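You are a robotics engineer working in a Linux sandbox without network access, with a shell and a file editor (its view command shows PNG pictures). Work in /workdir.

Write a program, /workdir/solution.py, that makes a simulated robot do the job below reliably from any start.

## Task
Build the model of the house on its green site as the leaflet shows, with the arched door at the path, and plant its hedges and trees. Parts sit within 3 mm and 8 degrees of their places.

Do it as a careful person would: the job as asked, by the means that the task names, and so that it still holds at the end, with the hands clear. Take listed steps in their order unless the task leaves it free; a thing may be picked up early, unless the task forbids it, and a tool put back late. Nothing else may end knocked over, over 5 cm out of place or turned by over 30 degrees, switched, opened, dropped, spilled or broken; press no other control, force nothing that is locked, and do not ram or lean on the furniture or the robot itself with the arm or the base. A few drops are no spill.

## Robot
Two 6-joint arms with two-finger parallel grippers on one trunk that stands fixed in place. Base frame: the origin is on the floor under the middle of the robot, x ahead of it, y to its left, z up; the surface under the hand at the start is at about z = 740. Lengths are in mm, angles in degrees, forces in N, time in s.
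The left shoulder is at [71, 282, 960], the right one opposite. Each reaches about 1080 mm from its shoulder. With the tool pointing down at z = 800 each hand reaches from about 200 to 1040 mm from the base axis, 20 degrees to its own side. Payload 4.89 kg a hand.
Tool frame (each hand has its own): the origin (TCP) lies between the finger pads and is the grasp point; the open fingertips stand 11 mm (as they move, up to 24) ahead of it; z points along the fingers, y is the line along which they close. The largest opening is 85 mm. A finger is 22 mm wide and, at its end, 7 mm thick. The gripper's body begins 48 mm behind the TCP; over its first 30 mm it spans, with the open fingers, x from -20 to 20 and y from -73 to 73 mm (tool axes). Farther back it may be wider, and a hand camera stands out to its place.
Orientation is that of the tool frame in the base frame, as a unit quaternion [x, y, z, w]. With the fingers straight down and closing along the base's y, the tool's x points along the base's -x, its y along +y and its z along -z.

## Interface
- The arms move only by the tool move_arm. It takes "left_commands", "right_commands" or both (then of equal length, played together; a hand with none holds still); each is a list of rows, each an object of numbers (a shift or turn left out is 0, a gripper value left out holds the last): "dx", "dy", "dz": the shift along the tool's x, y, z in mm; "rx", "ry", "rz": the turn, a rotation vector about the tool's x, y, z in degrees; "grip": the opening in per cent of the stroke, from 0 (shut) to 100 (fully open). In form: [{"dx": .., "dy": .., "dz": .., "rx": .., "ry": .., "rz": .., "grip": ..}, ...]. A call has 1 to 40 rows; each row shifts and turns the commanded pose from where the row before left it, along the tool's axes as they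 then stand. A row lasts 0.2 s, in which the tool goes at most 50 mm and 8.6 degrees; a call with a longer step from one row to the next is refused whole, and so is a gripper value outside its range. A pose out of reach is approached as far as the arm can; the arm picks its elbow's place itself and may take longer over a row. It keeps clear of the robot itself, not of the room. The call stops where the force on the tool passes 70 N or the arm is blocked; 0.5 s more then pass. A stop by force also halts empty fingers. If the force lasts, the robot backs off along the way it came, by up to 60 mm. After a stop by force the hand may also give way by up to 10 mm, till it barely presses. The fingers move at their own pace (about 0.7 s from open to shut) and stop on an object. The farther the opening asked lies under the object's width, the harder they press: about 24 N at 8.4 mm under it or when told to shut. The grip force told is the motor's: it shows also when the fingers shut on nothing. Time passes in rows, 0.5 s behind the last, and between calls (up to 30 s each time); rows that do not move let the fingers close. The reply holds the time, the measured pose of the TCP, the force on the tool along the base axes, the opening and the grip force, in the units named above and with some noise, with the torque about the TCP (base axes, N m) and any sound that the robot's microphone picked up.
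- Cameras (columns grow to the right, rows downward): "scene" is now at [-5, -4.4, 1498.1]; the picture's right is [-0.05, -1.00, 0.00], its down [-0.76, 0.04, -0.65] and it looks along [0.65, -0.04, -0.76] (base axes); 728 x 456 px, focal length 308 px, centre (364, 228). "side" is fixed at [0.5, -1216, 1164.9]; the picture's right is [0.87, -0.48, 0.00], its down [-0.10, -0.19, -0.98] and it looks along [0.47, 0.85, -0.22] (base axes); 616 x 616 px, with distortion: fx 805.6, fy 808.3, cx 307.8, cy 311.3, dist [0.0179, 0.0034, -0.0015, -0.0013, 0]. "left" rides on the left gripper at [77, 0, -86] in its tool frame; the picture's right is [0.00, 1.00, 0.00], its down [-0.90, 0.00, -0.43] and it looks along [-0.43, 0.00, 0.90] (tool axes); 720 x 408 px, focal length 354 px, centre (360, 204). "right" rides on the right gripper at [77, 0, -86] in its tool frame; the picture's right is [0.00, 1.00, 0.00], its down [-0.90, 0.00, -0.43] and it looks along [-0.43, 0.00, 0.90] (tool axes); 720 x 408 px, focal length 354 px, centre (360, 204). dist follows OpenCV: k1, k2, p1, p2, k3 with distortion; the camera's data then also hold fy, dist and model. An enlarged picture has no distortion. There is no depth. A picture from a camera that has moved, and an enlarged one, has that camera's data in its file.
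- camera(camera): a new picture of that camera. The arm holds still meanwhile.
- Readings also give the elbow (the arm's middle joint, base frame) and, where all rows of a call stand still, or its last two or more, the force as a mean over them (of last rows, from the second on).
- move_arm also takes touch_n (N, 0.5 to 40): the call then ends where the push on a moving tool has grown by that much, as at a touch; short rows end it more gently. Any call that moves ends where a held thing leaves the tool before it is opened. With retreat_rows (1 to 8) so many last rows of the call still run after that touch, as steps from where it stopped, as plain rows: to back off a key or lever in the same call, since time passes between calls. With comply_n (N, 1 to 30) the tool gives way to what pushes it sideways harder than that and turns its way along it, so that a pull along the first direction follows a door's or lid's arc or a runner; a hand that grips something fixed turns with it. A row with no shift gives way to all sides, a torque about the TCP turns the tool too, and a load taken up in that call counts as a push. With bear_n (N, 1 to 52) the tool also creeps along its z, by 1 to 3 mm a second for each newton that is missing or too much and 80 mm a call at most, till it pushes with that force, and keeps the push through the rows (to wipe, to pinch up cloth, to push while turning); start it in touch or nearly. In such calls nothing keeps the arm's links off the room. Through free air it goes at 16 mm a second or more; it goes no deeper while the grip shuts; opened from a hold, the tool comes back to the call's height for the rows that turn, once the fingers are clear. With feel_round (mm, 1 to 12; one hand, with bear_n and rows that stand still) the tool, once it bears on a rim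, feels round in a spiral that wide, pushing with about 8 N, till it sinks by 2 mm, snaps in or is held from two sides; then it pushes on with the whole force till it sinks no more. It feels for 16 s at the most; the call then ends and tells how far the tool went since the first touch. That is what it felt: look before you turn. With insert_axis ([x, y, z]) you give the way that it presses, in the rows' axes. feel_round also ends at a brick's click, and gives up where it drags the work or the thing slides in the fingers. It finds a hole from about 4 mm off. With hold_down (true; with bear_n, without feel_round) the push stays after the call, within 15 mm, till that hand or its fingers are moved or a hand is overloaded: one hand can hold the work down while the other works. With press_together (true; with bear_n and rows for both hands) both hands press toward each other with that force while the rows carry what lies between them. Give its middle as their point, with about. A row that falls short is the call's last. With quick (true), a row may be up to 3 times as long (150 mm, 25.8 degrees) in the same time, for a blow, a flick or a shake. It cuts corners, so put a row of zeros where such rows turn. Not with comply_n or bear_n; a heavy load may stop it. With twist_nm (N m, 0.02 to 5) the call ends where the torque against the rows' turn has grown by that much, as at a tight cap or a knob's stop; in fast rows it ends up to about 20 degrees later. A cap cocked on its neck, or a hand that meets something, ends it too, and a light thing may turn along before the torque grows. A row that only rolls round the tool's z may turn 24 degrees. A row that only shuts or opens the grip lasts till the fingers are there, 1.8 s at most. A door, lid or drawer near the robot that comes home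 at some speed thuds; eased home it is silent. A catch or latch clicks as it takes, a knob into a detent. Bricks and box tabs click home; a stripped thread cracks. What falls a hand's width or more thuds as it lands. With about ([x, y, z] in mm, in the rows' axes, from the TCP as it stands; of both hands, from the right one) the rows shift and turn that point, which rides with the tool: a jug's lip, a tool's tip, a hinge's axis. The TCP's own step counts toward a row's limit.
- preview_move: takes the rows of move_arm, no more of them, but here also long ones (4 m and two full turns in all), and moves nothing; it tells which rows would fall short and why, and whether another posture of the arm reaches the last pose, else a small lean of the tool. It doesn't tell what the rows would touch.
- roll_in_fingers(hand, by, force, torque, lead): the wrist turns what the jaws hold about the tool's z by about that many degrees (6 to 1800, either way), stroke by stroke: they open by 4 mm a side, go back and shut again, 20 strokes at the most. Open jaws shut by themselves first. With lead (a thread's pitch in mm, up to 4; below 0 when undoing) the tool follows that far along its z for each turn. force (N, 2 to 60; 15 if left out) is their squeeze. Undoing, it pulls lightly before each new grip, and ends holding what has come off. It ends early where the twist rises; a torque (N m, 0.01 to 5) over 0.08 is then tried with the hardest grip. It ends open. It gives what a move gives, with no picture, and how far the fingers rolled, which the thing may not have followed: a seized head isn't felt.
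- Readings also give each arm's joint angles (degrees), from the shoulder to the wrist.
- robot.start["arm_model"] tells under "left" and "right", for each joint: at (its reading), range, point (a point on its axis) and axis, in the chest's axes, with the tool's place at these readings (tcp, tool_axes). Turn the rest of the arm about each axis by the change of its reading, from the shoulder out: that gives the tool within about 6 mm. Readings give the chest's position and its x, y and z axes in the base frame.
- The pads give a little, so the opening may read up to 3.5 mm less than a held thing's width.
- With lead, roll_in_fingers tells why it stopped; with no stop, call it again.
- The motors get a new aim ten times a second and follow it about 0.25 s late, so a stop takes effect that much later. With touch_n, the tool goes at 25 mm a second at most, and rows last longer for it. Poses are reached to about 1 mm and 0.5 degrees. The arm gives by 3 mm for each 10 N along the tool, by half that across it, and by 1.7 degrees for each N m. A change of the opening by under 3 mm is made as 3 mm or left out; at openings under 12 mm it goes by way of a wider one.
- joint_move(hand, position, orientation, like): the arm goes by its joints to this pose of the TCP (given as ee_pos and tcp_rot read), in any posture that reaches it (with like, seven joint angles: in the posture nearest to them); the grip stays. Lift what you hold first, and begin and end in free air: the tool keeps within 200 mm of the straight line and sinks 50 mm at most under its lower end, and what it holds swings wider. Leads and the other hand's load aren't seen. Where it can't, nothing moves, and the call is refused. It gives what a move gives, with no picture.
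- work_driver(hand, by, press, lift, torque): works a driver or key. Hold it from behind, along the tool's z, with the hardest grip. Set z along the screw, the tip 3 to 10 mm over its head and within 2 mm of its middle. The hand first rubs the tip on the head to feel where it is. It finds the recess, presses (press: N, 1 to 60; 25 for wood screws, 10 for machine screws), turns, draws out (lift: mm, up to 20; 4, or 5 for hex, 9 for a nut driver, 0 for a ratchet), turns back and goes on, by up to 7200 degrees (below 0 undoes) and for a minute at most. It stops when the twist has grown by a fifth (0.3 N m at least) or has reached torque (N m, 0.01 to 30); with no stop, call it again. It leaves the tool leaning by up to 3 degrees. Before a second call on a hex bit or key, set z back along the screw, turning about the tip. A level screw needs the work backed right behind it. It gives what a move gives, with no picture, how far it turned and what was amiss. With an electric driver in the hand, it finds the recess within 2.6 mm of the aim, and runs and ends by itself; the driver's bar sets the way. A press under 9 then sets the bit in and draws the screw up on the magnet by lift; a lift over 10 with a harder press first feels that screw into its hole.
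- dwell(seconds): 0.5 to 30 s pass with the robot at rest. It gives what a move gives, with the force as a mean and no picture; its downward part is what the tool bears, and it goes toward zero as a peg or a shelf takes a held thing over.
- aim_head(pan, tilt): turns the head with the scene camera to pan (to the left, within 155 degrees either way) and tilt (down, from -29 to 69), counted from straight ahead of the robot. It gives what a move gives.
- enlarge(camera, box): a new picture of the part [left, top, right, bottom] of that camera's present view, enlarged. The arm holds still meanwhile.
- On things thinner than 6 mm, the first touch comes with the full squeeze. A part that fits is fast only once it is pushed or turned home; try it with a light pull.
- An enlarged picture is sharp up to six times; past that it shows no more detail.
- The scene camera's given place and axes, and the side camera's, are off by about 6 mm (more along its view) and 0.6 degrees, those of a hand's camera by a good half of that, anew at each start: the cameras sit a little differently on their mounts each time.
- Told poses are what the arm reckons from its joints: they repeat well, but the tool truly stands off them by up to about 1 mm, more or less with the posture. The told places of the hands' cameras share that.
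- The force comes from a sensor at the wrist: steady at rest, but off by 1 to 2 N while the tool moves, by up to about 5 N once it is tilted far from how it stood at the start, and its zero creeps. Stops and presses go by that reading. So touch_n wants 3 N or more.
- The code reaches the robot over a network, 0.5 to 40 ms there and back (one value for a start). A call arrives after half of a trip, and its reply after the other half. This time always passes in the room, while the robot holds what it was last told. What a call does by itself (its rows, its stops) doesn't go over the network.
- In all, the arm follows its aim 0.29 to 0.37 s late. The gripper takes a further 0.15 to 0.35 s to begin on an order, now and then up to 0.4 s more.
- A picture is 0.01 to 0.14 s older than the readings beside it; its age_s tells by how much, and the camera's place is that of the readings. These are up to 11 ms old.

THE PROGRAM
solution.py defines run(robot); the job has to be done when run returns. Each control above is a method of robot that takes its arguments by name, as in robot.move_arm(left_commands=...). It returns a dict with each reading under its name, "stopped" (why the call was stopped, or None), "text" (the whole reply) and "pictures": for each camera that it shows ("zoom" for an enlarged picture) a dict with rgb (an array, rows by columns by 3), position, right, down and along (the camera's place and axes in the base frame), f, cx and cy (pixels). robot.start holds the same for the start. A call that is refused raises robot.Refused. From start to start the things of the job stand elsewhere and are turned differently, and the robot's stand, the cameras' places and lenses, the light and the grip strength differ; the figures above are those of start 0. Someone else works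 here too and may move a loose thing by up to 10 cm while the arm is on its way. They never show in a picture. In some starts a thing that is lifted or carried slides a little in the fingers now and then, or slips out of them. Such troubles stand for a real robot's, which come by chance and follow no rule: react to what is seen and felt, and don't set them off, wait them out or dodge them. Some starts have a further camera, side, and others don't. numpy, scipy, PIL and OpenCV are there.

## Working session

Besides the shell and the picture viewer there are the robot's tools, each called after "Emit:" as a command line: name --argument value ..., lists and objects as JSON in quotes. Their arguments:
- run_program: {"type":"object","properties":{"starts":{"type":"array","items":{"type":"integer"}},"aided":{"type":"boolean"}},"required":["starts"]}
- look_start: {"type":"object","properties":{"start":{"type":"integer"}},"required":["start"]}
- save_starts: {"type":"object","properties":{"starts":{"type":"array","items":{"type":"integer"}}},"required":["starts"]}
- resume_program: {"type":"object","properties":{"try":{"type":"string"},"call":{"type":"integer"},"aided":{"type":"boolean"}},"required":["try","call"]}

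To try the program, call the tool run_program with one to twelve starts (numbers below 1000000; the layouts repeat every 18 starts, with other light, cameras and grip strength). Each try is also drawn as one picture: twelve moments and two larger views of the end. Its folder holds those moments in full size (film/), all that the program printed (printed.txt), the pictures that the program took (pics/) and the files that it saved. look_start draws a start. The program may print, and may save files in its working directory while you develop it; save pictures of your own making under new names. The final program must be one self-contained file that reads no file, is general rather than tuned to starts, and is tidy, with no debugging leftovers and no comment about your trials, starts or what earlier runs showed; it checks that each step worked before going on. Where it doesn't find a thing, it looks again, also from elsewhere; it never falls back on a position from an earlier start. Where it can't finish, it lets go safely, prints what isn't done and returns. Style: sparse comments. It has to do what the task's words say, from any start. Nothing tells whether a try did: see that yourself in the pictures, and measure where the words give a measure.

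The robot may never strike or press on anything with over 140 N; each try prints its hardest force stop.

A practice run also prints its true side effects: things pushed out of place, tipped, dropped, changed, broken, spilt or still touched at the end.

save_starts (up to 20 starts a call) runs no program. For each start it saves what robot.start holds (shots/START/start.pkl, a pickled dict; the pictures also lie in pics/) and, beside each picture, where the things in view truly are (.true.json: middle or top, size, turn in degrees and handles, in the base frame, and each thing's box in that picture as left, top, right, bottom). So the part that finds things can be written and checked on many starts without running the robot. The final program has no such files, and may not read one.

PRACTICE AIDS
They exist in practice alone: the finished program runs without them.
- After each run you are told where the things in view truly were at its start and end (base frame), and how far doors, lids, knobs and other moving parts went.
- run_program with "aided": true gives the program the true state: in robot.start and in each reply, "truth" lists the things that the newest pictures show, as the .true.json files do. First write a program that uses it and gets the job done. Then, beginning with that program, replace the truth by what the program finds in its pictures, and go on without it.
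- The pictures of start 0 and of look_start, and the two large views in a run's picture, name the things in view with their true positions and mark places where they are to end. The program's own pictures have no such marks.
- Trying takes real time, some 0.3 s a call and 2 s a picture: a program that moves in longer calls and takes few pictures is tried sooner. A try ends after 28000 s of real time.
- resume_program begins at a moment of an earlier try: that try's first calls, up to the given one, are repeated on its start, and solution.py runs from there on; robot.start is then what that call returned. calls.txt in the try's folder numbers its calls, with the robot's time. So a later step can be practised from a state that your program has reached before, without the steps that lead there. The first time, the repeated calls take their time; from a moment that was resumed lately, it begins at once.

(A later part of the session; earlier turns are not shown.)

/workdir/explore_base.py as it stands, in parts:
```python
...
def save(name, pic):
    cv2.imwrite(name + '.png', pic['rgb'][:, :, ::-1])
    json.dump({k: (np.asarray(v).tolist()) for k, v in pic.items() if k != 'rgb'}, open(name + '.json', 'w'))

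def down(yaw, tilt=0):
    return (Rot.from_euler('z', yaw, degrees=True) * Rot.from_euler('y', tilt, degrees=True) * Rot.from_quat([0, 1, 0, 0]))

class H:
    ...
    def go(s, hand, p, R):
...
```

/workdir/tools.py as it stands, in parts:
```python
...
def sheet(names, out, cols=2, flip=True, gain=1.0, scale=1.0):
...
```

View /workdir/v/a.png

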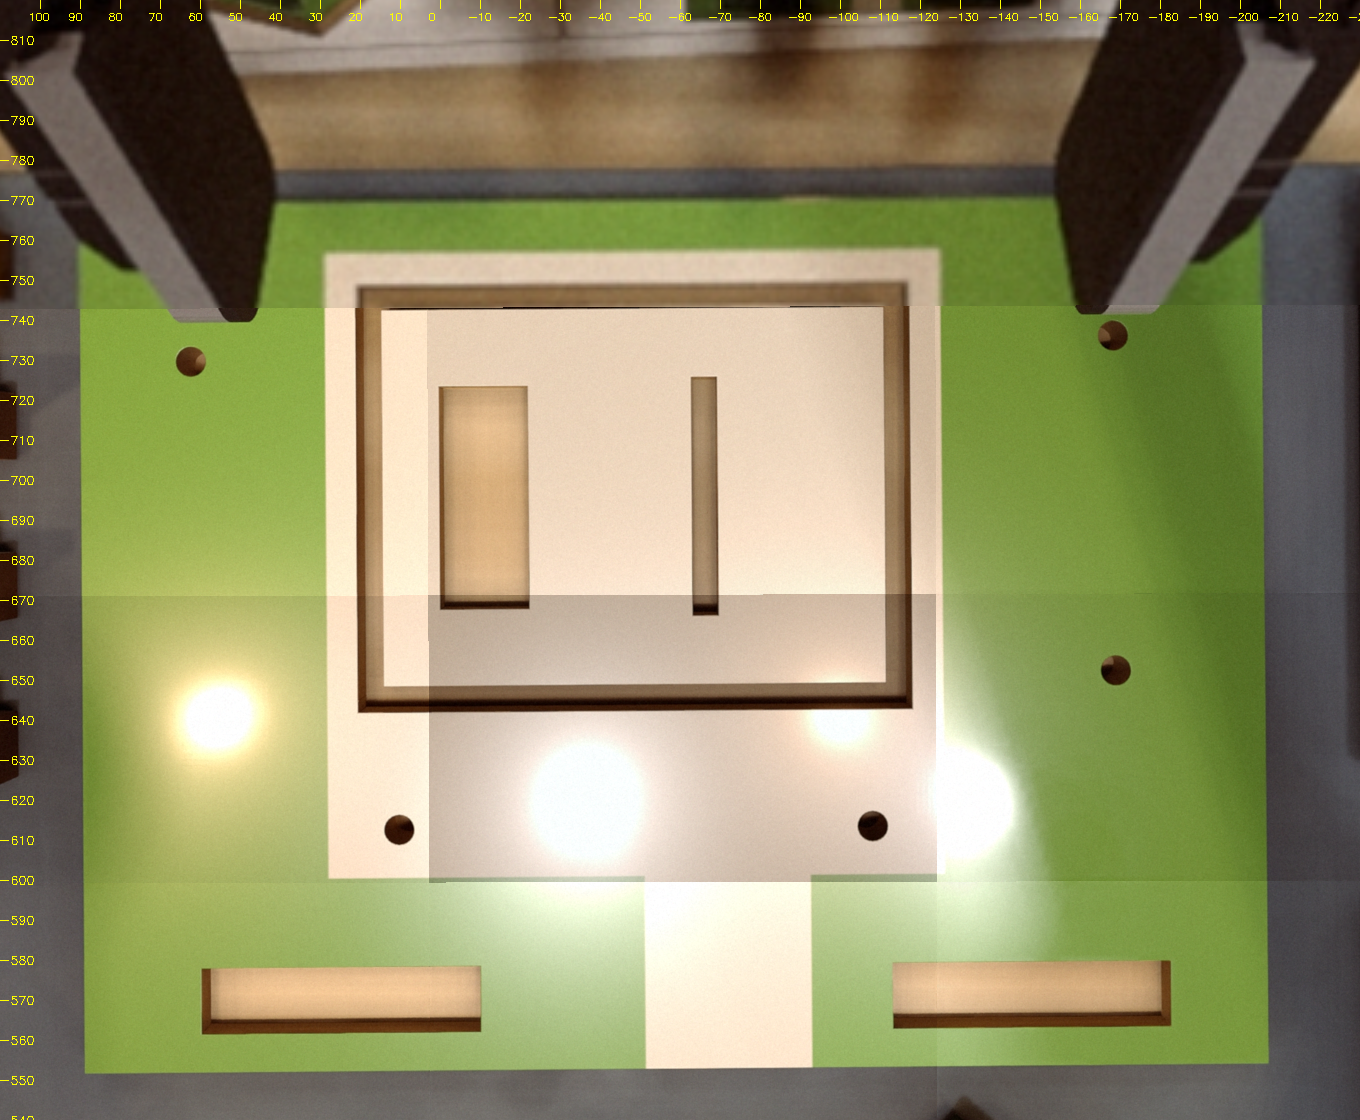

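View /workdir/v/b.png

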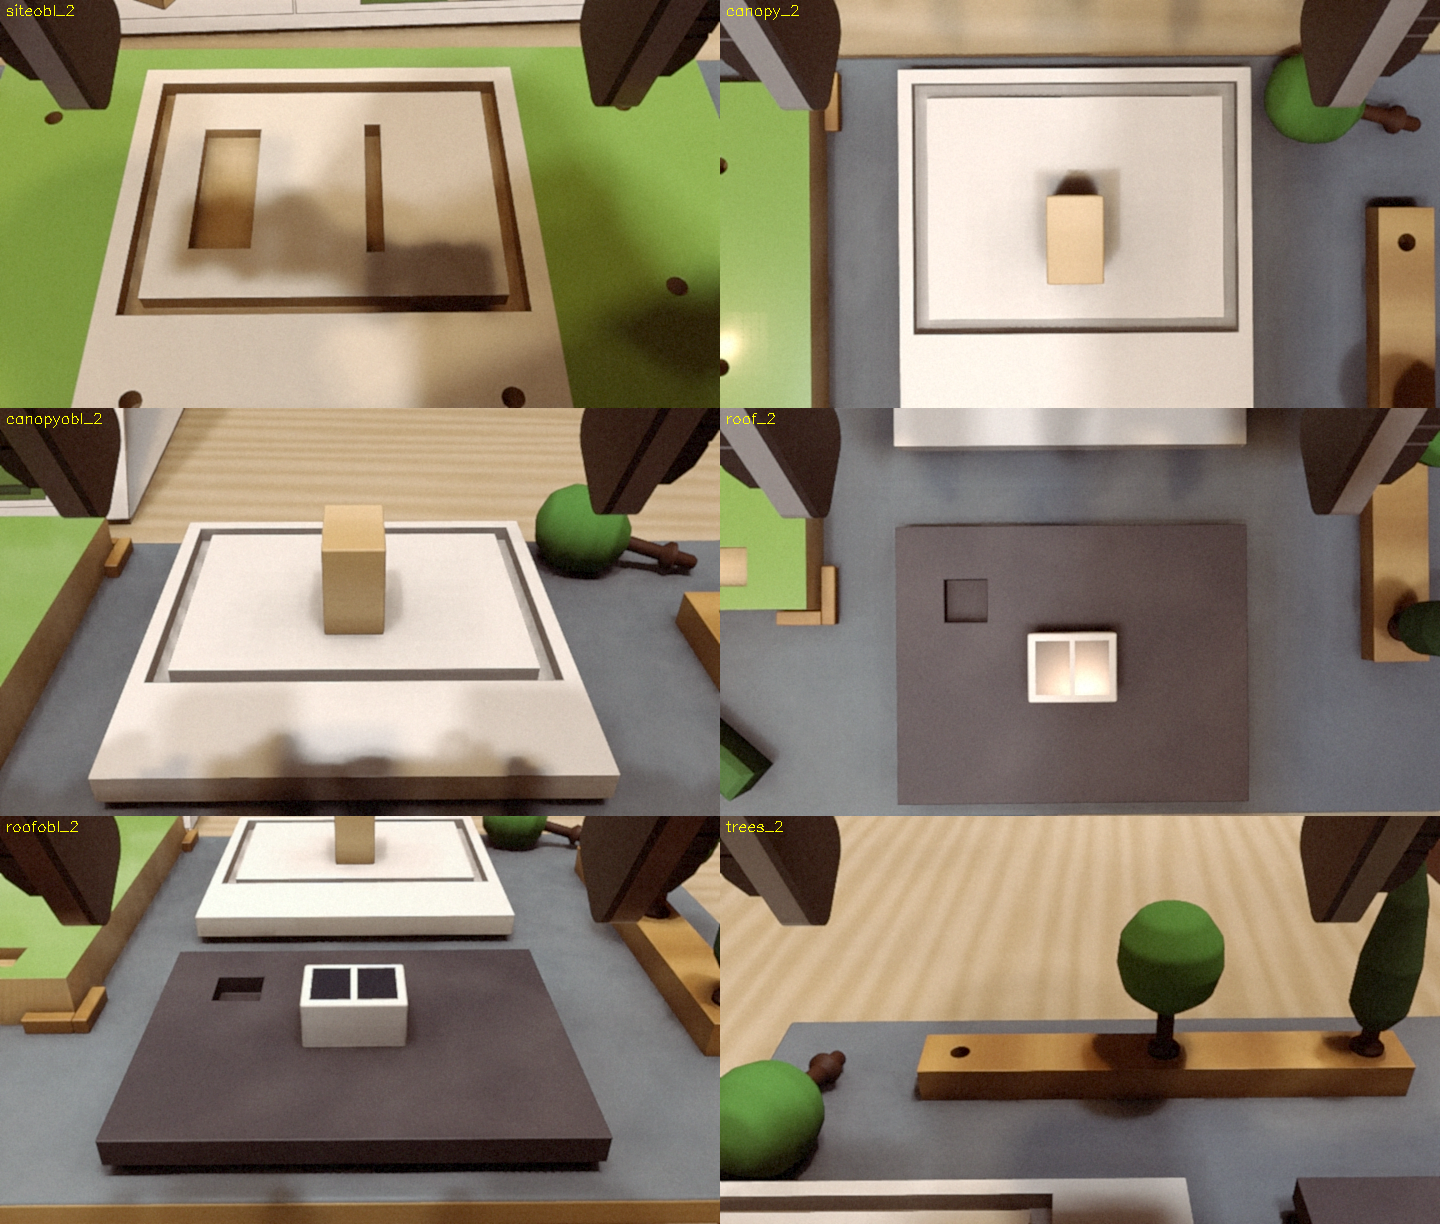

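View /workdir/v/c.png

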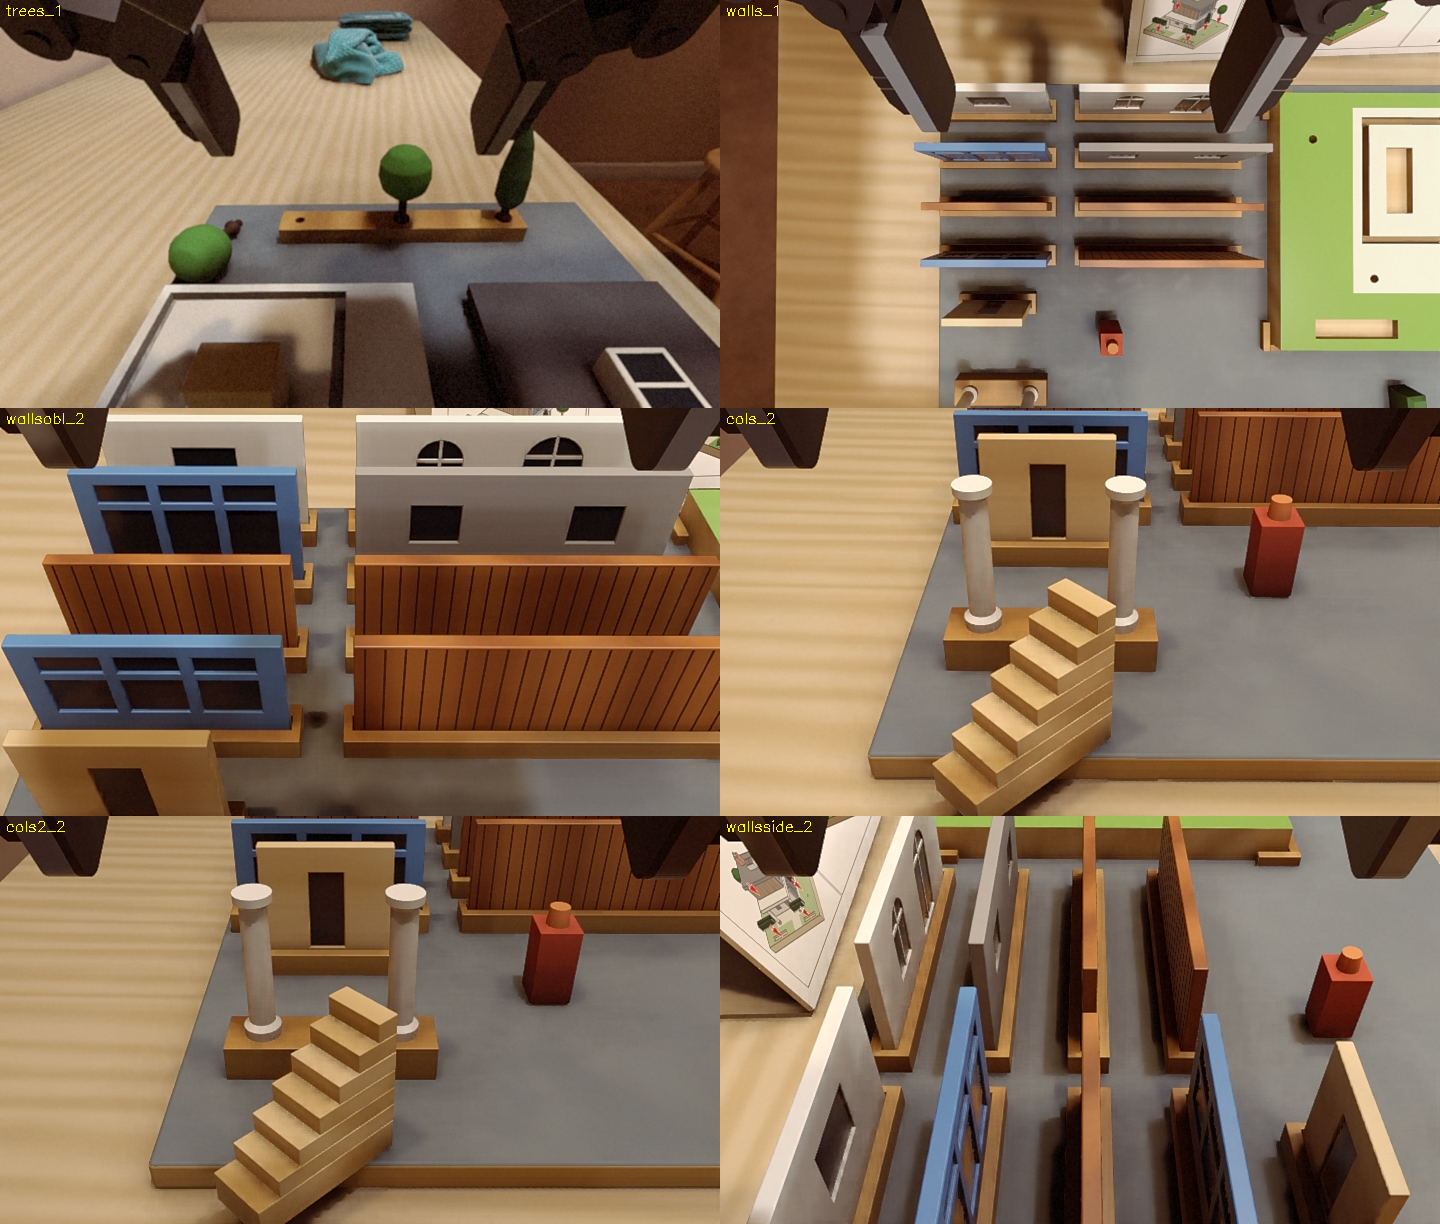

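```bash
cd /workdir; cp explore_base.py solution.py; cat >> solution.py <<'EOF'
import time
def run(robot):
    h = H(robot)
    def pr(tag, r, hand='left'):
        print(tag, r['clock'], r[hand+'_ee_pos'], r[hand+'_tcp_rot'], r[hand+'_force'], r[hand+'_wrist_torque'], r[hand+'_gripper_width'], r['stopped'], r['text'].split('\n')[0] if not r['text'].startswith('clock') else '')
    h.go('right', [500, -450, 1050], down(0))
    t=time.time()
    pr('go', h.go('left', [690, -50, 900], down(0)))
    for i in range(4): pr('dw', robot.dwell(seconds=0.5))
    print('t', time.time()-t)
    for d in [0.2, 0.2, 0.2, 0.2, -0.2, -0.2, -0.2, -0.2, 1, -1]:
        pr(f'dy {d}', robot.move_arm(left_commands=[dict(dy=d)]))
        pr('   dw', robot.dwell(seconds=0.5))
    for d in [0.3, 0.3, -0.3, -0.3]:
        pr(f'dx {d}', robot.move_arm(left_commands=[dict(dx=d), {}, {}]))
    for d in [0.2, 0.2, -0.2, -0.2]:
        pr(f'rz {d}', robot.move_arm(left_commands=[dict(rz=d), {}, {}]))
        print(robot.camera(camera='left')['pictures']['left']['right'])
    for k in range(3):
        pr('dz', robot.move_arm(left_commands=[dict(dz=40)]*2))
        pr('   dw', robot.dwell(seconds=0.5))
        pr('dz', robot.move_arm(left_commands=[dict(dz=-40)]*2))
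        pr('   dw', robot.dwell(seconds=0.5))
    for k in range(3):
        r = robot.camera(camera='left'); print({k: v for k, v in r['pictures']['left'].items() if k != 'rgb'}, list(r.keys()))
    for k in range(3):
        r = robot.camera(camera='scene'); print({k: v for k, v in r['pictures']['scene'].items() if k != 'rgb'})
    for g in [100, 60, 30, 15, 7, 0]:
        pr(f'grip {g}', robot.move_arm(left_commands=[dict(grip=g)]))
        pr('   dw', robot.dwell(seconds=0.5))
        save(f'g{g}', robot.camera(camera='left')['pictures']['left'])
    h.last = robot.dwell(seconds=0.5)
    h.go('left', [740, -170, 800], down(0))
    r = robot.move_arm(left_commands=[dict(dz=2)]*20, touch_n=4); pr('touch', r); print(r['text'])
    for i in range(3): pr('dw', robot.dwell(seconds=0.5))
    for i in range(4): pr('dz.5', robot.move_arm(left_commands=[dict(dz=.5), {}, {}]))
    pr('up', robot.move_arm(left_commands=[dict(dz=-20), {}, {}]))
    pr('up', robot.move_arm(left_commands=[dict(dz=-40)]*3))
    print(robot.preview_move(left_commands=[dict(rz=170)])['text'])
    print(robot.preview_move(left_commands=[dict(dy=-400)]))
EOF
```

```text
(no output)
```

Emit:
run_program --starts '[1]' --aided true

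```text
start 1: the program ran to its end; ended at 80 s after 88 calls; force stops 0; side effects: none; picture: runs/006_start1/film.png
truly, at the start (base frame, mm): arched wall middle [763.0, 192.0, 788.0], turned -90.0 degrees; stone wall middle [720.0, 192.0, 788.0], turned -90.0 degrees; long slatted wall middle [677.0, 192.0, 782.0], turned -90.0 degrees; long slatted wall middle [634.0, 192.0, 782.0], turned -90.0 degrees; short white wall middle [763.0, 334.0, 788.0], turned -90.0 degrees; tall glazed wall middle [720.0, 334.0, 788.0], turned -90.0 degrees; short slatted wall middle [677.0, 334.0, 782.0], turned -90.0 degrees; low glazed wall middle [634.0, 334.0, 782.0], turned -90.0 degrees; partition middle [591.0, 334.0, 784.0], turned -90.0 degrees; staircase middle [456.0, 336.0, 779.0], turned -136.0 degrees; porch column middle [515.0, 356.0, 790.0], turned -90.0 degrees; porch column middle [515.0, 304.0, 790.0], turned -90.0 degrees; canopy floor middle [703.0, -322.0, 777.0], turned -90.0 degrees; flat roof middle [530.0, -322.0, 768.0], turned -90.0 degrees; chimney middle [565.0, 235.0, 774.0], turned -90.0 degrees; hedge middle [481.0, -30.0, 764.0], turned 6.0 degrees
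truly, at the end (base frame, mm): arched wall middle [763.0, 192.0, 788.0], turned -90.0 degrees; stone wall middle [720.0, 192.0, 788.0], turned -90.0 degrees; long slatted wall middle [677.0, 192.0, 782.0], turned -90.0 degrees; long slatted wall middle [634.0, 192.0, 782.0], turned -90.0 degrees; short white wall middle [763.0, 334.0, 788.0], turned -90.0 degrees; tall glazed wall middle [720.0, 334.0, 788.0], turned -90.0 degrees; short slatted wall middle [677.0, 334.0, 782.0], turned -90.0 degrees; low glazed wall middle [634.0, 334.0, 782.0], turned -90.0 degrees; partition middle [591.0, 334.0, 784.0], turned -90.0 degrees; staircase middle [456.0, 336.0, 779.0], turned -136.0 degrees; porch column middle [515.0, 356.0, 790.0], turned -90.0 degrees; porch column middle [515.0, 304.0, 790.0], turned -90.0 degrees; canopy floor middle [703.0, -322.0, 777.0], turned -90.0 degrees; flat roof middle [530.0, -322.0, 768.0], turned -90.0 degrees; chimney middle [565.0, 235.0, 774.0], turned -90.0 degrees; hedge middle [481.0, -30.0, 764.0], turned 6.0 degrees
last pose from here)', 'left hand would fall short': 'row 1 (row 1: joint 3 at its end (1 is at the shoulder); short by 401.0 mm and 0.0 degrees; no clear posture reaches the last pose from here)', 'truth': [{'name': 'arched wall', 'centre': [763.0, 192.0, 788.0], 'size': [140.0, 6.0, 66.0], 'yaw': -90.0, 'tilt': 0, 'foot_top_z': [755.0, 821.0]}, {'name': 'stone wall', 'centre': [720.0, 192.0, 788.0], 'size': [140.0, 6.0, 66.0], 'yaw': -90.0, 'tilt': 0, 'foot_top_z': [755.0, 821.0]}, {'name': 'long slatted wall', 'centre': [677.0, 192.0, 782.0], 'size': [140.0, 6.0, 54.0], 'yaw': -90.0, 'tilt': 0, 'foot_top_z': [755.0, 809.0]}, {'name': 'long slatted wall', 'centre': [634.0, 192.0, 782.0], 'size': [140.0, 6.0, 54.0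], 'yaw': -90.0, 'tilt': 0, 'foot_top_z': [755.0, 809.0]}, {'name': 'short white wall', 'centre': [763.0, 334.0, 788.0], 'size': [95.0, 6.0, 66.0], 'yaw': -90.0, 'tilt': 0, 'foot_top_z': [755.0, 821.0]}, {'name': 'tall glazed wall', 'centre': [720.0, 334.0, 788.0], 'size': [95.0, 6.0, 66.0], 'yaw': -90.0, 'tilt': 0, 'foot_top_z': [755.0, 821.0]}, {'name': 'short slatted wall', 'centre': [677.0, 334.0, 782.0], 'size': [95.0, 6.0, 54.0], 'yaw': -90.0, 'tilt': 0, 'foot_top_z': [755.0, 809.0]}, {'name': 'low glazed wall', 'centre': [634.0, 334.0, 782.0], 'size': [95.0, 6.0, 54.0], 'yaw': -90.0, 'tilt': 0, 'foot_top_z': [755.0, 809.0]}, {'name': 'partition', 'centre': [591.0, 334.0, 784.0], 'size': [60.0, 6.0, 58.0], 'yaw': -90.0, 'tilt': 0, 'foot_top_z': [755.0, 813.0]}, {'name': 'staircase', 'centre': [456.0, 336.0, 779.0], 'size': [22.0, 56.0, 55.0], 'yaw': -136.0, 'tilt': 0, 'foot_top_z': [752.0, 807.0]}, {'name': 'porch column', 'centre': [515.0, 356.0, 790.0], 'size': [14.0, 14.0, 69.0], 'yaw': -90.0, 'tilt': 0, 'foot_top_z': [756.0, 825.0]}, {'name': 'porch column', 'centre': [515.0, 304.0, 790.0], 'size': [14.0, 14.0, 69.0], 'yaw': -90.0, 'tilt': 0, 'foot_top_z': [756.0, 825.0]}, {'name': 'canopy floor', 'centre': [703.0, -322.0, 777.0], 'size': [152.0, 156.0, 51.0], 'yaw': -90.0, 'tilt': 0, 'foot_top_z': [752.0, 803.0]}, {'name': 'flat roof', 'centre': [530.0, -322.0, 768.0], 'size': [152.0, 120.0, 33.0], 'yaw': -90.0, 'tilt': 0, 'foot_top_z': [752.0, 785.0]}, {'name': 'chimney', 'centre': [565.0, 235.0, 774.0], 'size': [18.0, 18.0, 44.0], 'yaw': -90.0, 'tilt': 0, 'foot_top_z': [752.0, 796.0]}, {'name': 'hedge', 'centre': [481.0, -30.0, 764.0], 'size': [70.0, 16.0, 24.0], 'yaw': 6.0, 'tilt': 0, 'foot_top_z': [752.0, 776.0]}], 'pictures': {}}
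```

```bash
cd /workdir; cut -c1-700 runs/006_start1/printed.txt
```

```text
None [499.6, -450.4, 1049.8]
None [689.9, -49.9, 899.8]
go 5.0 [689.9, -49.9, 899.8] [0.0, 1.0, 0.002, -0.001] [-0.2, -0.4, -0.3] [0.06, -0.03, 0.0] 85.3 None 
dw 6.0 [689.8, -49.8, 899.9] [0.0, 1.0, 0.0, 0.0] [-0.3, 0.0, -0.1] [0.01, -0.03, 0.01] 85.3 None 
dw 7.0 [689.8, -49.8, 899.9] [0.0, 1.0, 0.0, 0.0] [-0.5, 0.3, -0.3] [-0.03, -0.05, 0.01] 85.3 None 
dw 8.1 [689.8, -49.8, 899.9] [0.0, 1.0, 0.0, 0.0] [-0.1, 0.0, -0.4] [0.01, 0.0, 0.01] 85.3 None 
dw 9.1 [689.8, -49.8, 899.9] [0.0, 1.0, 0.0, 0.0] [-0.5, 0.2, 0.0] [-0.03, -0.05, 0.01] 85.3 None 
t 2.1582839488983154
dy 0.2 9.9 [689.8, -49.8, 899.9] [0.0, 1.0, 0.0, 0.0] [-0.3, -0.1, -0.1] [0.01, -0.02, 0.01] 85.3 None 
   dw 11.0 [689.8, -49.8, 899.9] [0.0, 1.0, 0.0, 0.0] [-0.5, -0.1, -0.3] [0.02, -0.04, 0.0] 85.3 None 
dy 0.2 11.8 [689.8, -49.8, 899.9] [0.0, 1.0, 0.0, 0.0] [-0.5, 0.3, -0.2] [-0.04, -0.06, 0.01] 85.3 None 
   dw 12.9 [689.8, -49.8, 899.9] [0.0, 1.0, 0.0, 0.0] [-0.3, -0.1, -0.1] [0.03, -0.02, 0.01] 85.3 None 
dy 0.2 13.7 [689.8, -49.8, 899.9] [0.0, 1.0, 0.0, 0.0] [-0.3, 0.1, -0.1] [0.0, -0.03, 0.01] 85.3 None 
   dw 14.8 [689.8, -49.8, 899.9] [0.0, 1.0, 0.0, 0.0] [-0.4, 0.1, -0.2] [0.01, -0.04, 0.01] 85.3 None 
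dy 0.2 15.6 [689.9, -48.8, 899.9] [0.0, 1.0, 0.0, 0.0] [-0.4, 0.3, 0.0] [-0.03, -0.05, 0.0] 85.3 None 
   dw 16.6 [689.9, -48.8, 899.9] [0.0, 1.0, 0.0, 0.0] [-0.4, 0.2, -0.3] [-0.02, -0.05, 0.01] 85.3 None 
dy -0.2 17.5 [689.9, -48.8, 899.9] [0.0, 1.0, 0.0, 0.0] [-0.2, 0.3, 0.2] [-0.03, -0.01, 0.01] 85.3 None 
   dw 18.6 [689.9, -48.8, 899.9] [0.0, 1.0, 0.0, 0.0] [-0.6, 0.2, -0.4] [-0.01, -0.07, 0.01] 85.3 None 
dy -0.2 19.4 [689.9, -48.8, 899.9] [0.0, 1.0, 0.0, 0.0] [-0.5, 0.2, -0.1] [-0.03, -0.06, 0.01] 85.3 None 
   dw 20.4 [689.9, -48.8, 899.9] [0.0, 1.0, 0.0, 0.0] [-0.6, 0.3, 0.1] [-0.04, -0.07, 0.01] 85.3 None 
dy -0.2 21.3 [689.9, -50.0, 900.1] [0.0, 1.0, 0.0, 0.0] [-0.4, 0.5, -0.3] [-0.06, -0.04, 0.01] 85.3 None 
   dw 22.4 [689.9, -49.9, 900.1] [0.0, 1.0, 0.0, 0.0] [-0.4, 0.2, -0.2] [-0.02, -0.05, 0.01] 85.3 None 
dy -0.2 23.2 [689.9, -49.9, 900.1] [0.0, 1.0, 0.0, 0.0] [-0.3, 0.0, -0.2] [0.0, -0.04, 0.01] 85.3 None 
   dw 24.2 [689.9, -49.9, 900.1] [0.0, 1.0, 0.0, 0.0] [-0.3, 0.0, -0.5] [0.02, -0.03, 0.01] 85.3 None 
dy 1 25.1 [689.9, -48.7, 900.0] [0.0, 1.0, 0.0, 0.0] [-0.3, 0.0, -0.4] [0.0, -0.03, 0.0] 85.3 None 
   dw 26.1 [689.9, -48.7, 900.0] [0.0, 1.0, 0.0, 0.0] [-0.4, 0.3, -0.3] [-0.04, -0.06, 0.01] 85.3 None 
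dy -1 27.0 [689.9, -50.0, 899.7] [0.0, 1.0, 0.0, 0.0] [-0.5, 0.3, 0.0] [-0.04, -0.06, 0.01] 85.3 None 
   dw 28.0 [689.9, -49.9, 899.7] [0.0, 1.0, 0.0, 0.0] [-0.4, 0.6, -0.1] [-0.09, -0.05, 0.01] 85.3 None 
dx 0.3 29.3 [689.9, -49.9, 899.7] [0.0, 1.0, 0.0, 0.0] [-0.6, 0.0, 0.1] [0.0, -0.08, 0.0] 85.3 None 
dx 0.3 30.6 [689.9, -49.9, 899.7] [0.0, 1.0, 0.0, 0.0] [-0.2, 0.4, -0.2] [-0.05, -0.02, 0.01] 85.3 None 
dx -0.3 31.9 [689.9, -49.9, 899.7] [0.0, 1.0, 0.0, 0.0] [-0.4, 0.3, 0.1] [-0.03, -0.05, 0.0] 85.3 None 
dx -0.3 33.2 [689.9, -49.9, 899.7] [0.0, 1.0, 0.0, 0.0] [-0.5, 0.3, 0.1] [-0.04, -0.07, 0.01] 85.3 None 
rz 0.2 34.5 [689.9, -49.9, 899.7] [0.0, 1.0, 0.0, 0.0] [-0.4, 0.5, -0.2] [-0.07, -0.05, 0.01] 85.3 None 
[-0.001   1.     -0.0021]
rz 0.2 35.8 [689.9, -49.9, 899.7] [0.004, 1.0, 0.0, 0.0] [-0.3, 0.7, 0.2] [-0.09, -0.03, 0.0] 85.3 None 
[ 0.008  1.    -0.002]
rz -0.2 37.1 [689.9, -49.9, 899.7] [0.004, 1.0, 0.0, 0.0] [-0.5, 0.8, -0.3] [-0.12, -0.07, 0.01] 85.3 None 
[ 0.0079  1.     -0.002 ]
rz -0.2 38.4 [689.9, -49.9, 899.7] [0.0, 1.0, 0.0, 0.0] [-0.3, 0.7, -0.2] [-0.1, -0.03, 0.01] 85.3 None 
[-0.001  1.    -0.002]
dz 39.5 [689.9, -50.1, 820.0] [0.0, 1.0, 0.0, 0.0] [-0.1, -0.2, -0.2] [0.02, -0.02, 0.01] 85.3 None 
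   dw 40.5 [689.7, -50.0, 819.7] [0.0, 1.0, 0.0, 0.0] [-0.2, 0.0, -0.1] [0.01, -0.03, 0.02] 85.3 None 
dz 41.6 [689.8, -49.9, 899.6] [0.0, 1.0, 0.0, 0.0] [0.1, 0.0, 0.1] [0.0, 0.02, -0.01] 85.3 None 
   dw 42.6 [689.9, -49.9, 899.6] [0.0, 1.0, 0.0, 0.0] [0.0, 0.0, -0.2] [0.0, 0.01, -0.01] 85.3 None 
dz 43.7 [690.2, -50.0, 820.2] [0.0, 1.0, 0.0, 0.0] [-0.2, 0.1, -0.2] [-0.02, -0.04, 0.02] 85.3 None 
   dw 44.7 [690.0, -49.9, 819.4] [0.0, 1.0, 0.0, 0.0] [-0.3, 0.2, 0.1] [-0.03, -0.04, 0.01] 85.3 None 
dz 45.8 [689.5, -49.6, 899.7] [0.0, 1.0, 0.0, 0.0] [-0.4, -0.1, -0.3] [0.01, -0.05, -0.02] 85.3 None 
   dw 46.8 [689.7, -49.7, 899.9] [0.0, 1.0, 0.0, 0.0] [-0.4, 0.0, -0.3] [0.0, -0.06, -0.01] 85.3 None 
dz 47.9 [690.4, -50.1, 819.8] [0.0, 1.0, 0.0, 0.0] [-0.4, -0.4, 0.0] [0.04, -0.05, 0.02] 85.3 None 
   dw 48.9 [690.2, -49.9, 819.5] [0.0, 1.0, 0.0, 0.0] [-0.5, -0.2, 0.3] [0.01, -0.06, 0.01] 85.3 None 
dz 50.0 [690.1, -50.0, 899.7] [0.0, 1.0, 0.0, 0.001] [-0.7, -0.1, -0.3] [0.02, -0.08, 0.0] 85.3 None 
   dw 51.0 [690.2, -50.1, 899.7] [0.0, 1.0, 0.0, 0.0] [-0.5, -0.1, -0.6] [0.01, -0.07, -0.01] 85.3 None 
{'position': array([612.9, -49.8, 985.7]), 'right': array([-0.001,  1.   , -0.002]), 'down': array([0.9027, 0.0018, 0.4301]), 'along': array([ 0.4301, -0.0014, -0.9027]), 'f': 354.1, 'cx': 360.0, 'cy': 204.0, 'age_s': 0.052} ['stopped', 'text', 'taken', 'truth', 'pictures']
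{'position': array([612.9, -49.8, 985.7]), 'right': array([-0.001,  1.   , -0.002]), 'down': array([0.9027, 0.0018, 0.4301]), 'along': array([ 0.4301, -0.0015, -0.9027]), 'f': 354.1, 'cx': 360.0, 'cy': 204.0, 'age_s': 0.049} ['stopped', 'text', 'taken', 'truth', 'pictures']
{'position': array([612.9, -49.8, 985.7]), 'right': array([-0.001,  1.   , -0.002]), 'down': array([0.9027, 0.0018, 0.4301]), 'along': array([ 0.4301, -0.0015, -0.9027]), 'f': 354.1, 'cx': 360.0, 'cy': 204.0, 'age_s': 0.035} ['stopped', 'text', 'taken', 'truth', 'pictures']
{'position': array([  -6.2,   -7.7, 1496.8]), 'right': array([-0.096 , -0.9954,  0.    ]), 'down': array([-0.7693,  0.0742, -0.6345]), 'along': array([ 0.6316, -0.0609, -0.7729]), 'f': 320.7, 'cx': 364.0, 'cy': 228.0, 'age_s': 0.045}
{'position': array([  -6.2,   -7.7, 1496.8]), 'right': array([-0.096 , -0.9954,  0.    ]), 'down': array([-0.7693,  0.0742, -0.6345]), 'along': array([ 0.6316, -0.0609, -0.7729]), 'f': 320.7, 'cx': 364.0, 'cy': 228.0, 'age_s': 0.032}
{'position': array([  -6.2,   -7.7, 1496.8]), 'right': array([-0.096 , -0.9954,  0.    ]), 'down': array([-0.7693,  0.0742, -0.6345]), 'along': array([ 0.6316, -0.0609, -0.7729]), 'f': 320.7, 'cx': 364.0, 'cy': 228.0, 'age_s': 0.052}
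grip 100 52.0 [690.2, -50.1, 899.7] [0.0, 1.0, 0.0, 0.0] [-0.8, 0.0, -0.4] [0.0, -0.11, -0.01] 85.3 None 
   dw 53.0 [690.2, -50.1, 899.7] [0.0, 1.0, 0.0, 0.0] [-0.9, -0.2, -0.4] [0.03, -0.13, -0.01] 85.3 None 
grip 60 54.5 [690.2, -50.1, 899.7] [0.0, 1.0, 0.0, 0.0] [-0.4, -0.1, -0.4] [0.02, -0.06, -0.01] 51.3 None 
   dw 55.6 [690.2, -50.1, 899.7] [0.0, 1.0, 0.0, 0.0] [-0.6, 0.0, -0.6] [0.0, -0.08, -0.01] 51.3 None 
grip 30 57.1 [690.2, -50.1, 899.7] [0.0, 1.0, 0.0, 0.0] [-0.7, -0.1, -1.0] [0.0, -0.09, -0.01] 25.1 None 
   dw 58.1 [690.2, -50.0, 899.7] [0.0, 1.0, 0.0, 0.0] [-0.6, 0.1, -0.7] [-0.02, -0.08, -0.01] 25.1 None 
grip 15 59.4 [690.2, -50.1, 899.7] [0.0, 1.0, 0.0, 0.0] [-0.6, -0.1, -0.4] [0.01, -0.08, -0.01] 12.4 None 
   dw 60.4 [690.2, -50.1, 899.7] [0.0, 1.0, 0.0, 0.0] [-0.9, -0.4, -0.4] [0.05, -0.13, -0.01] 12.4 None 
grip 7 61.5 [690.2, -50.1, 899.7] [0.0, 1.0, 0.0, 0.0] [-0.9, 0.0, -0.5] [-0.01, -0.12, 0.0] 6.5 None 
   dw 62.6 [690.2, -50.1, 899.7] [0.0, 1.0, 0.0, 0.0] [-0.6, -0.2, -0.3] [0.03, -0.09, 0.0] 6.5 None 
grip 0 63.9 [690.2, -50.0, 899.7] [0.0, 1.0, 0.0, 0.0] [-0.8, -0.1, -0.5] [0.02, -0.11, -0.01] 0.0 None 
   dw 64.9 [690.2, -50.1, 899.7] [0.0, 1.0, 0.0, 0.0] [-0.8, -0.3, -0.7] [0.04, -0.1, -0.01] 0.0 None 
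None [739.6, -169.8, 800.6]
touch 68.8 [739.9, -169.9, 798.1] [0.0, 1.0, 0.0, 0.0] [-0.5, -0.1, 0.6] [0.01, -0.08, 0.02] 0.0 stopped in row 4 (left hand): the force on the tool changed by as much as was asked; the commanded pose now lies on the row's line, as far along as the tool got 
clock: 68.8
left_ee_pos: [739.9, -169.9, 798.1]
left_tcp_rot: [0.0, 1.0, 0.0, 0.0]
left_force: [-0.5, -0.1, 0.6]
left_wrist_torque: [0.01, -0.08, 0.02]
left_gripper_width: 0.0
left_finger_force: 11.1
left_joint angles: [32.4, 71.2, 0.0, 27.2, 98.4, 90.0, 32.4]
left_elbow: [395.9, 198.9, 1096.9]
right_ee_pos: [499.7, -450.3, 1049.9]
right_tcp_rot: [0.0, 1.0, 0.0, 0.0]
right_force: [0.1, 0.6, 0.3]
right_wrist_torque: [-0.07, 0.04, 0.02]
right_gripper_width: 85.3
right_finger_force: 0.1
right_joint angles: [-21.6, -8.4, 0.0, 111.5, 103.1, 90.0, -21.7]
right_elbow: [5.1, -390.9, 1380.0]
left joints allow a turn about the tool's z of: [200.0, -140.0]
chest position: [-0.2, -0.0, 960.0]
chest axes: [[1.0, 0.0, 0.0], [0.0, 1.0, 0.0], [0.0, 0.0, 1.0]]
head pan, tilt: [-5.5, 50.6]
stopped in row 4 (left hand): the force on the tool changed by as much as was asked; the commanded pose now lies on the row's line, as far along as the tool got
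dw 69.8 [739.9, -169.9, 798.1] [0.0, 1.0, 0.0, 0.0] [-0.9, 0.1, 0.2] [0.0, -0.13, 0.02] 0.0 None 
dw 70.8 [739.9, -169.9, 798.1] [0.0, 1.0, 0.0, 0.0] [-0.5, 0.2, -0.2] [-0.03, -0.06, 0.03] 0.0 None 
dw 71.8 [739.9, -169.9, 798.1] [0.0, 1.0, 0.0, 0.0] [-0.7, 0.1, 0.1] [-0.01, -0.09, 0.03] 0.0 None 
dz.5 73.1 [739.9, -169.9, 798.1] [0.0, 1.0, 0.0, 0.0] [-1.1, 0.3, 2.2] [-0.02, -0.11, 0.02] 0.0 None 
dz.5 74.4 [739.9, -169.9, 798.1] [0.0, 1.0, 0.0, 0.0] [-0.6, 0.0, 2.6] [0.02, -0.08, 0.01] 0.0 None 
dz.5 75.7 [739.9, -169.9, 798.1] [0.0, 1.0, 0.0, 0.0] [-1.1, 0.4, 4.3] [0.01, -0.08, 0.02] 0.0 None 
dz.5 77.0 [739.9, -169.9, 798.1] [0.0, 1.0, 0.0, 0.0] [-0.9, 0.4, 4.0] [0.0, -0.05, 0.03] 0.0 None 
up 78.2 [739.7, -169.7, 816.2] [0.0, 1.0, 0.0, 0.0] [-0.6, -0.2, -0.4] [0.03, -0.09, -0.01] 0.0 None 
up 79.5 [738.9, -169.1, 935.0] [0.0, 1.0, -0.002, 0.002] [-0.7, -0.1, -0.1] [0.02, -0.11, 0.0] 0.0 None 
every row is in reach
{'stopped': None, 'text': 'left hand would fall short: row 1 (row 1: joint 3 at its end (1 is at the shoulder); short by 401.0 mm and 0.0 degrees; no clear posture reaches the last pose from here)', 'left hand would fall short': 'row 1 (row 1: joint 3 at its end (1 is at the shoulder); short by 401.0 mm and 0.0 degrees; no clear posture reaches the last pose from here)', 'truth': [{'name': 'arched wall', 'centre': [763.0, 192.0, 788.0], 'size': [140.0, 6.0, 66.0], 'yaw': -90.0, 'tilt': 0, 'foot_top_z': [755.0, 821.0]}, {'name': 'stone wall', 'centre': [720.0, 192.0, 788.0], 'size': [140.0, 6.0, 66.0], 'yaw': -90.0, 'tilt': 0, 'foot_top_z': [755.0, 821.0]}, {'name': 'long slatted wall', 'cent
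```

```bash
cd /workdir; df -h . | tail -1; python3 -c "
from tools import *
R='runs/006_start1/'
sheet([R+n for n in ['g100','g30','g7','g0']],'v/b.png',gain=1.8)
im=cv2.imread('shots/0/pics/000_side.png')[60:260,130:340]
im=(255*(im/255.)**.5).astype(np.uint8)
cv2.imwrite('v/c.png',cv2.resize(im,None,fx=3,fy=3,interpolation=cv2.INTER_CUBIC))
"
```

```text
/dev/vda        252G  1.6G   80G   2% /
```

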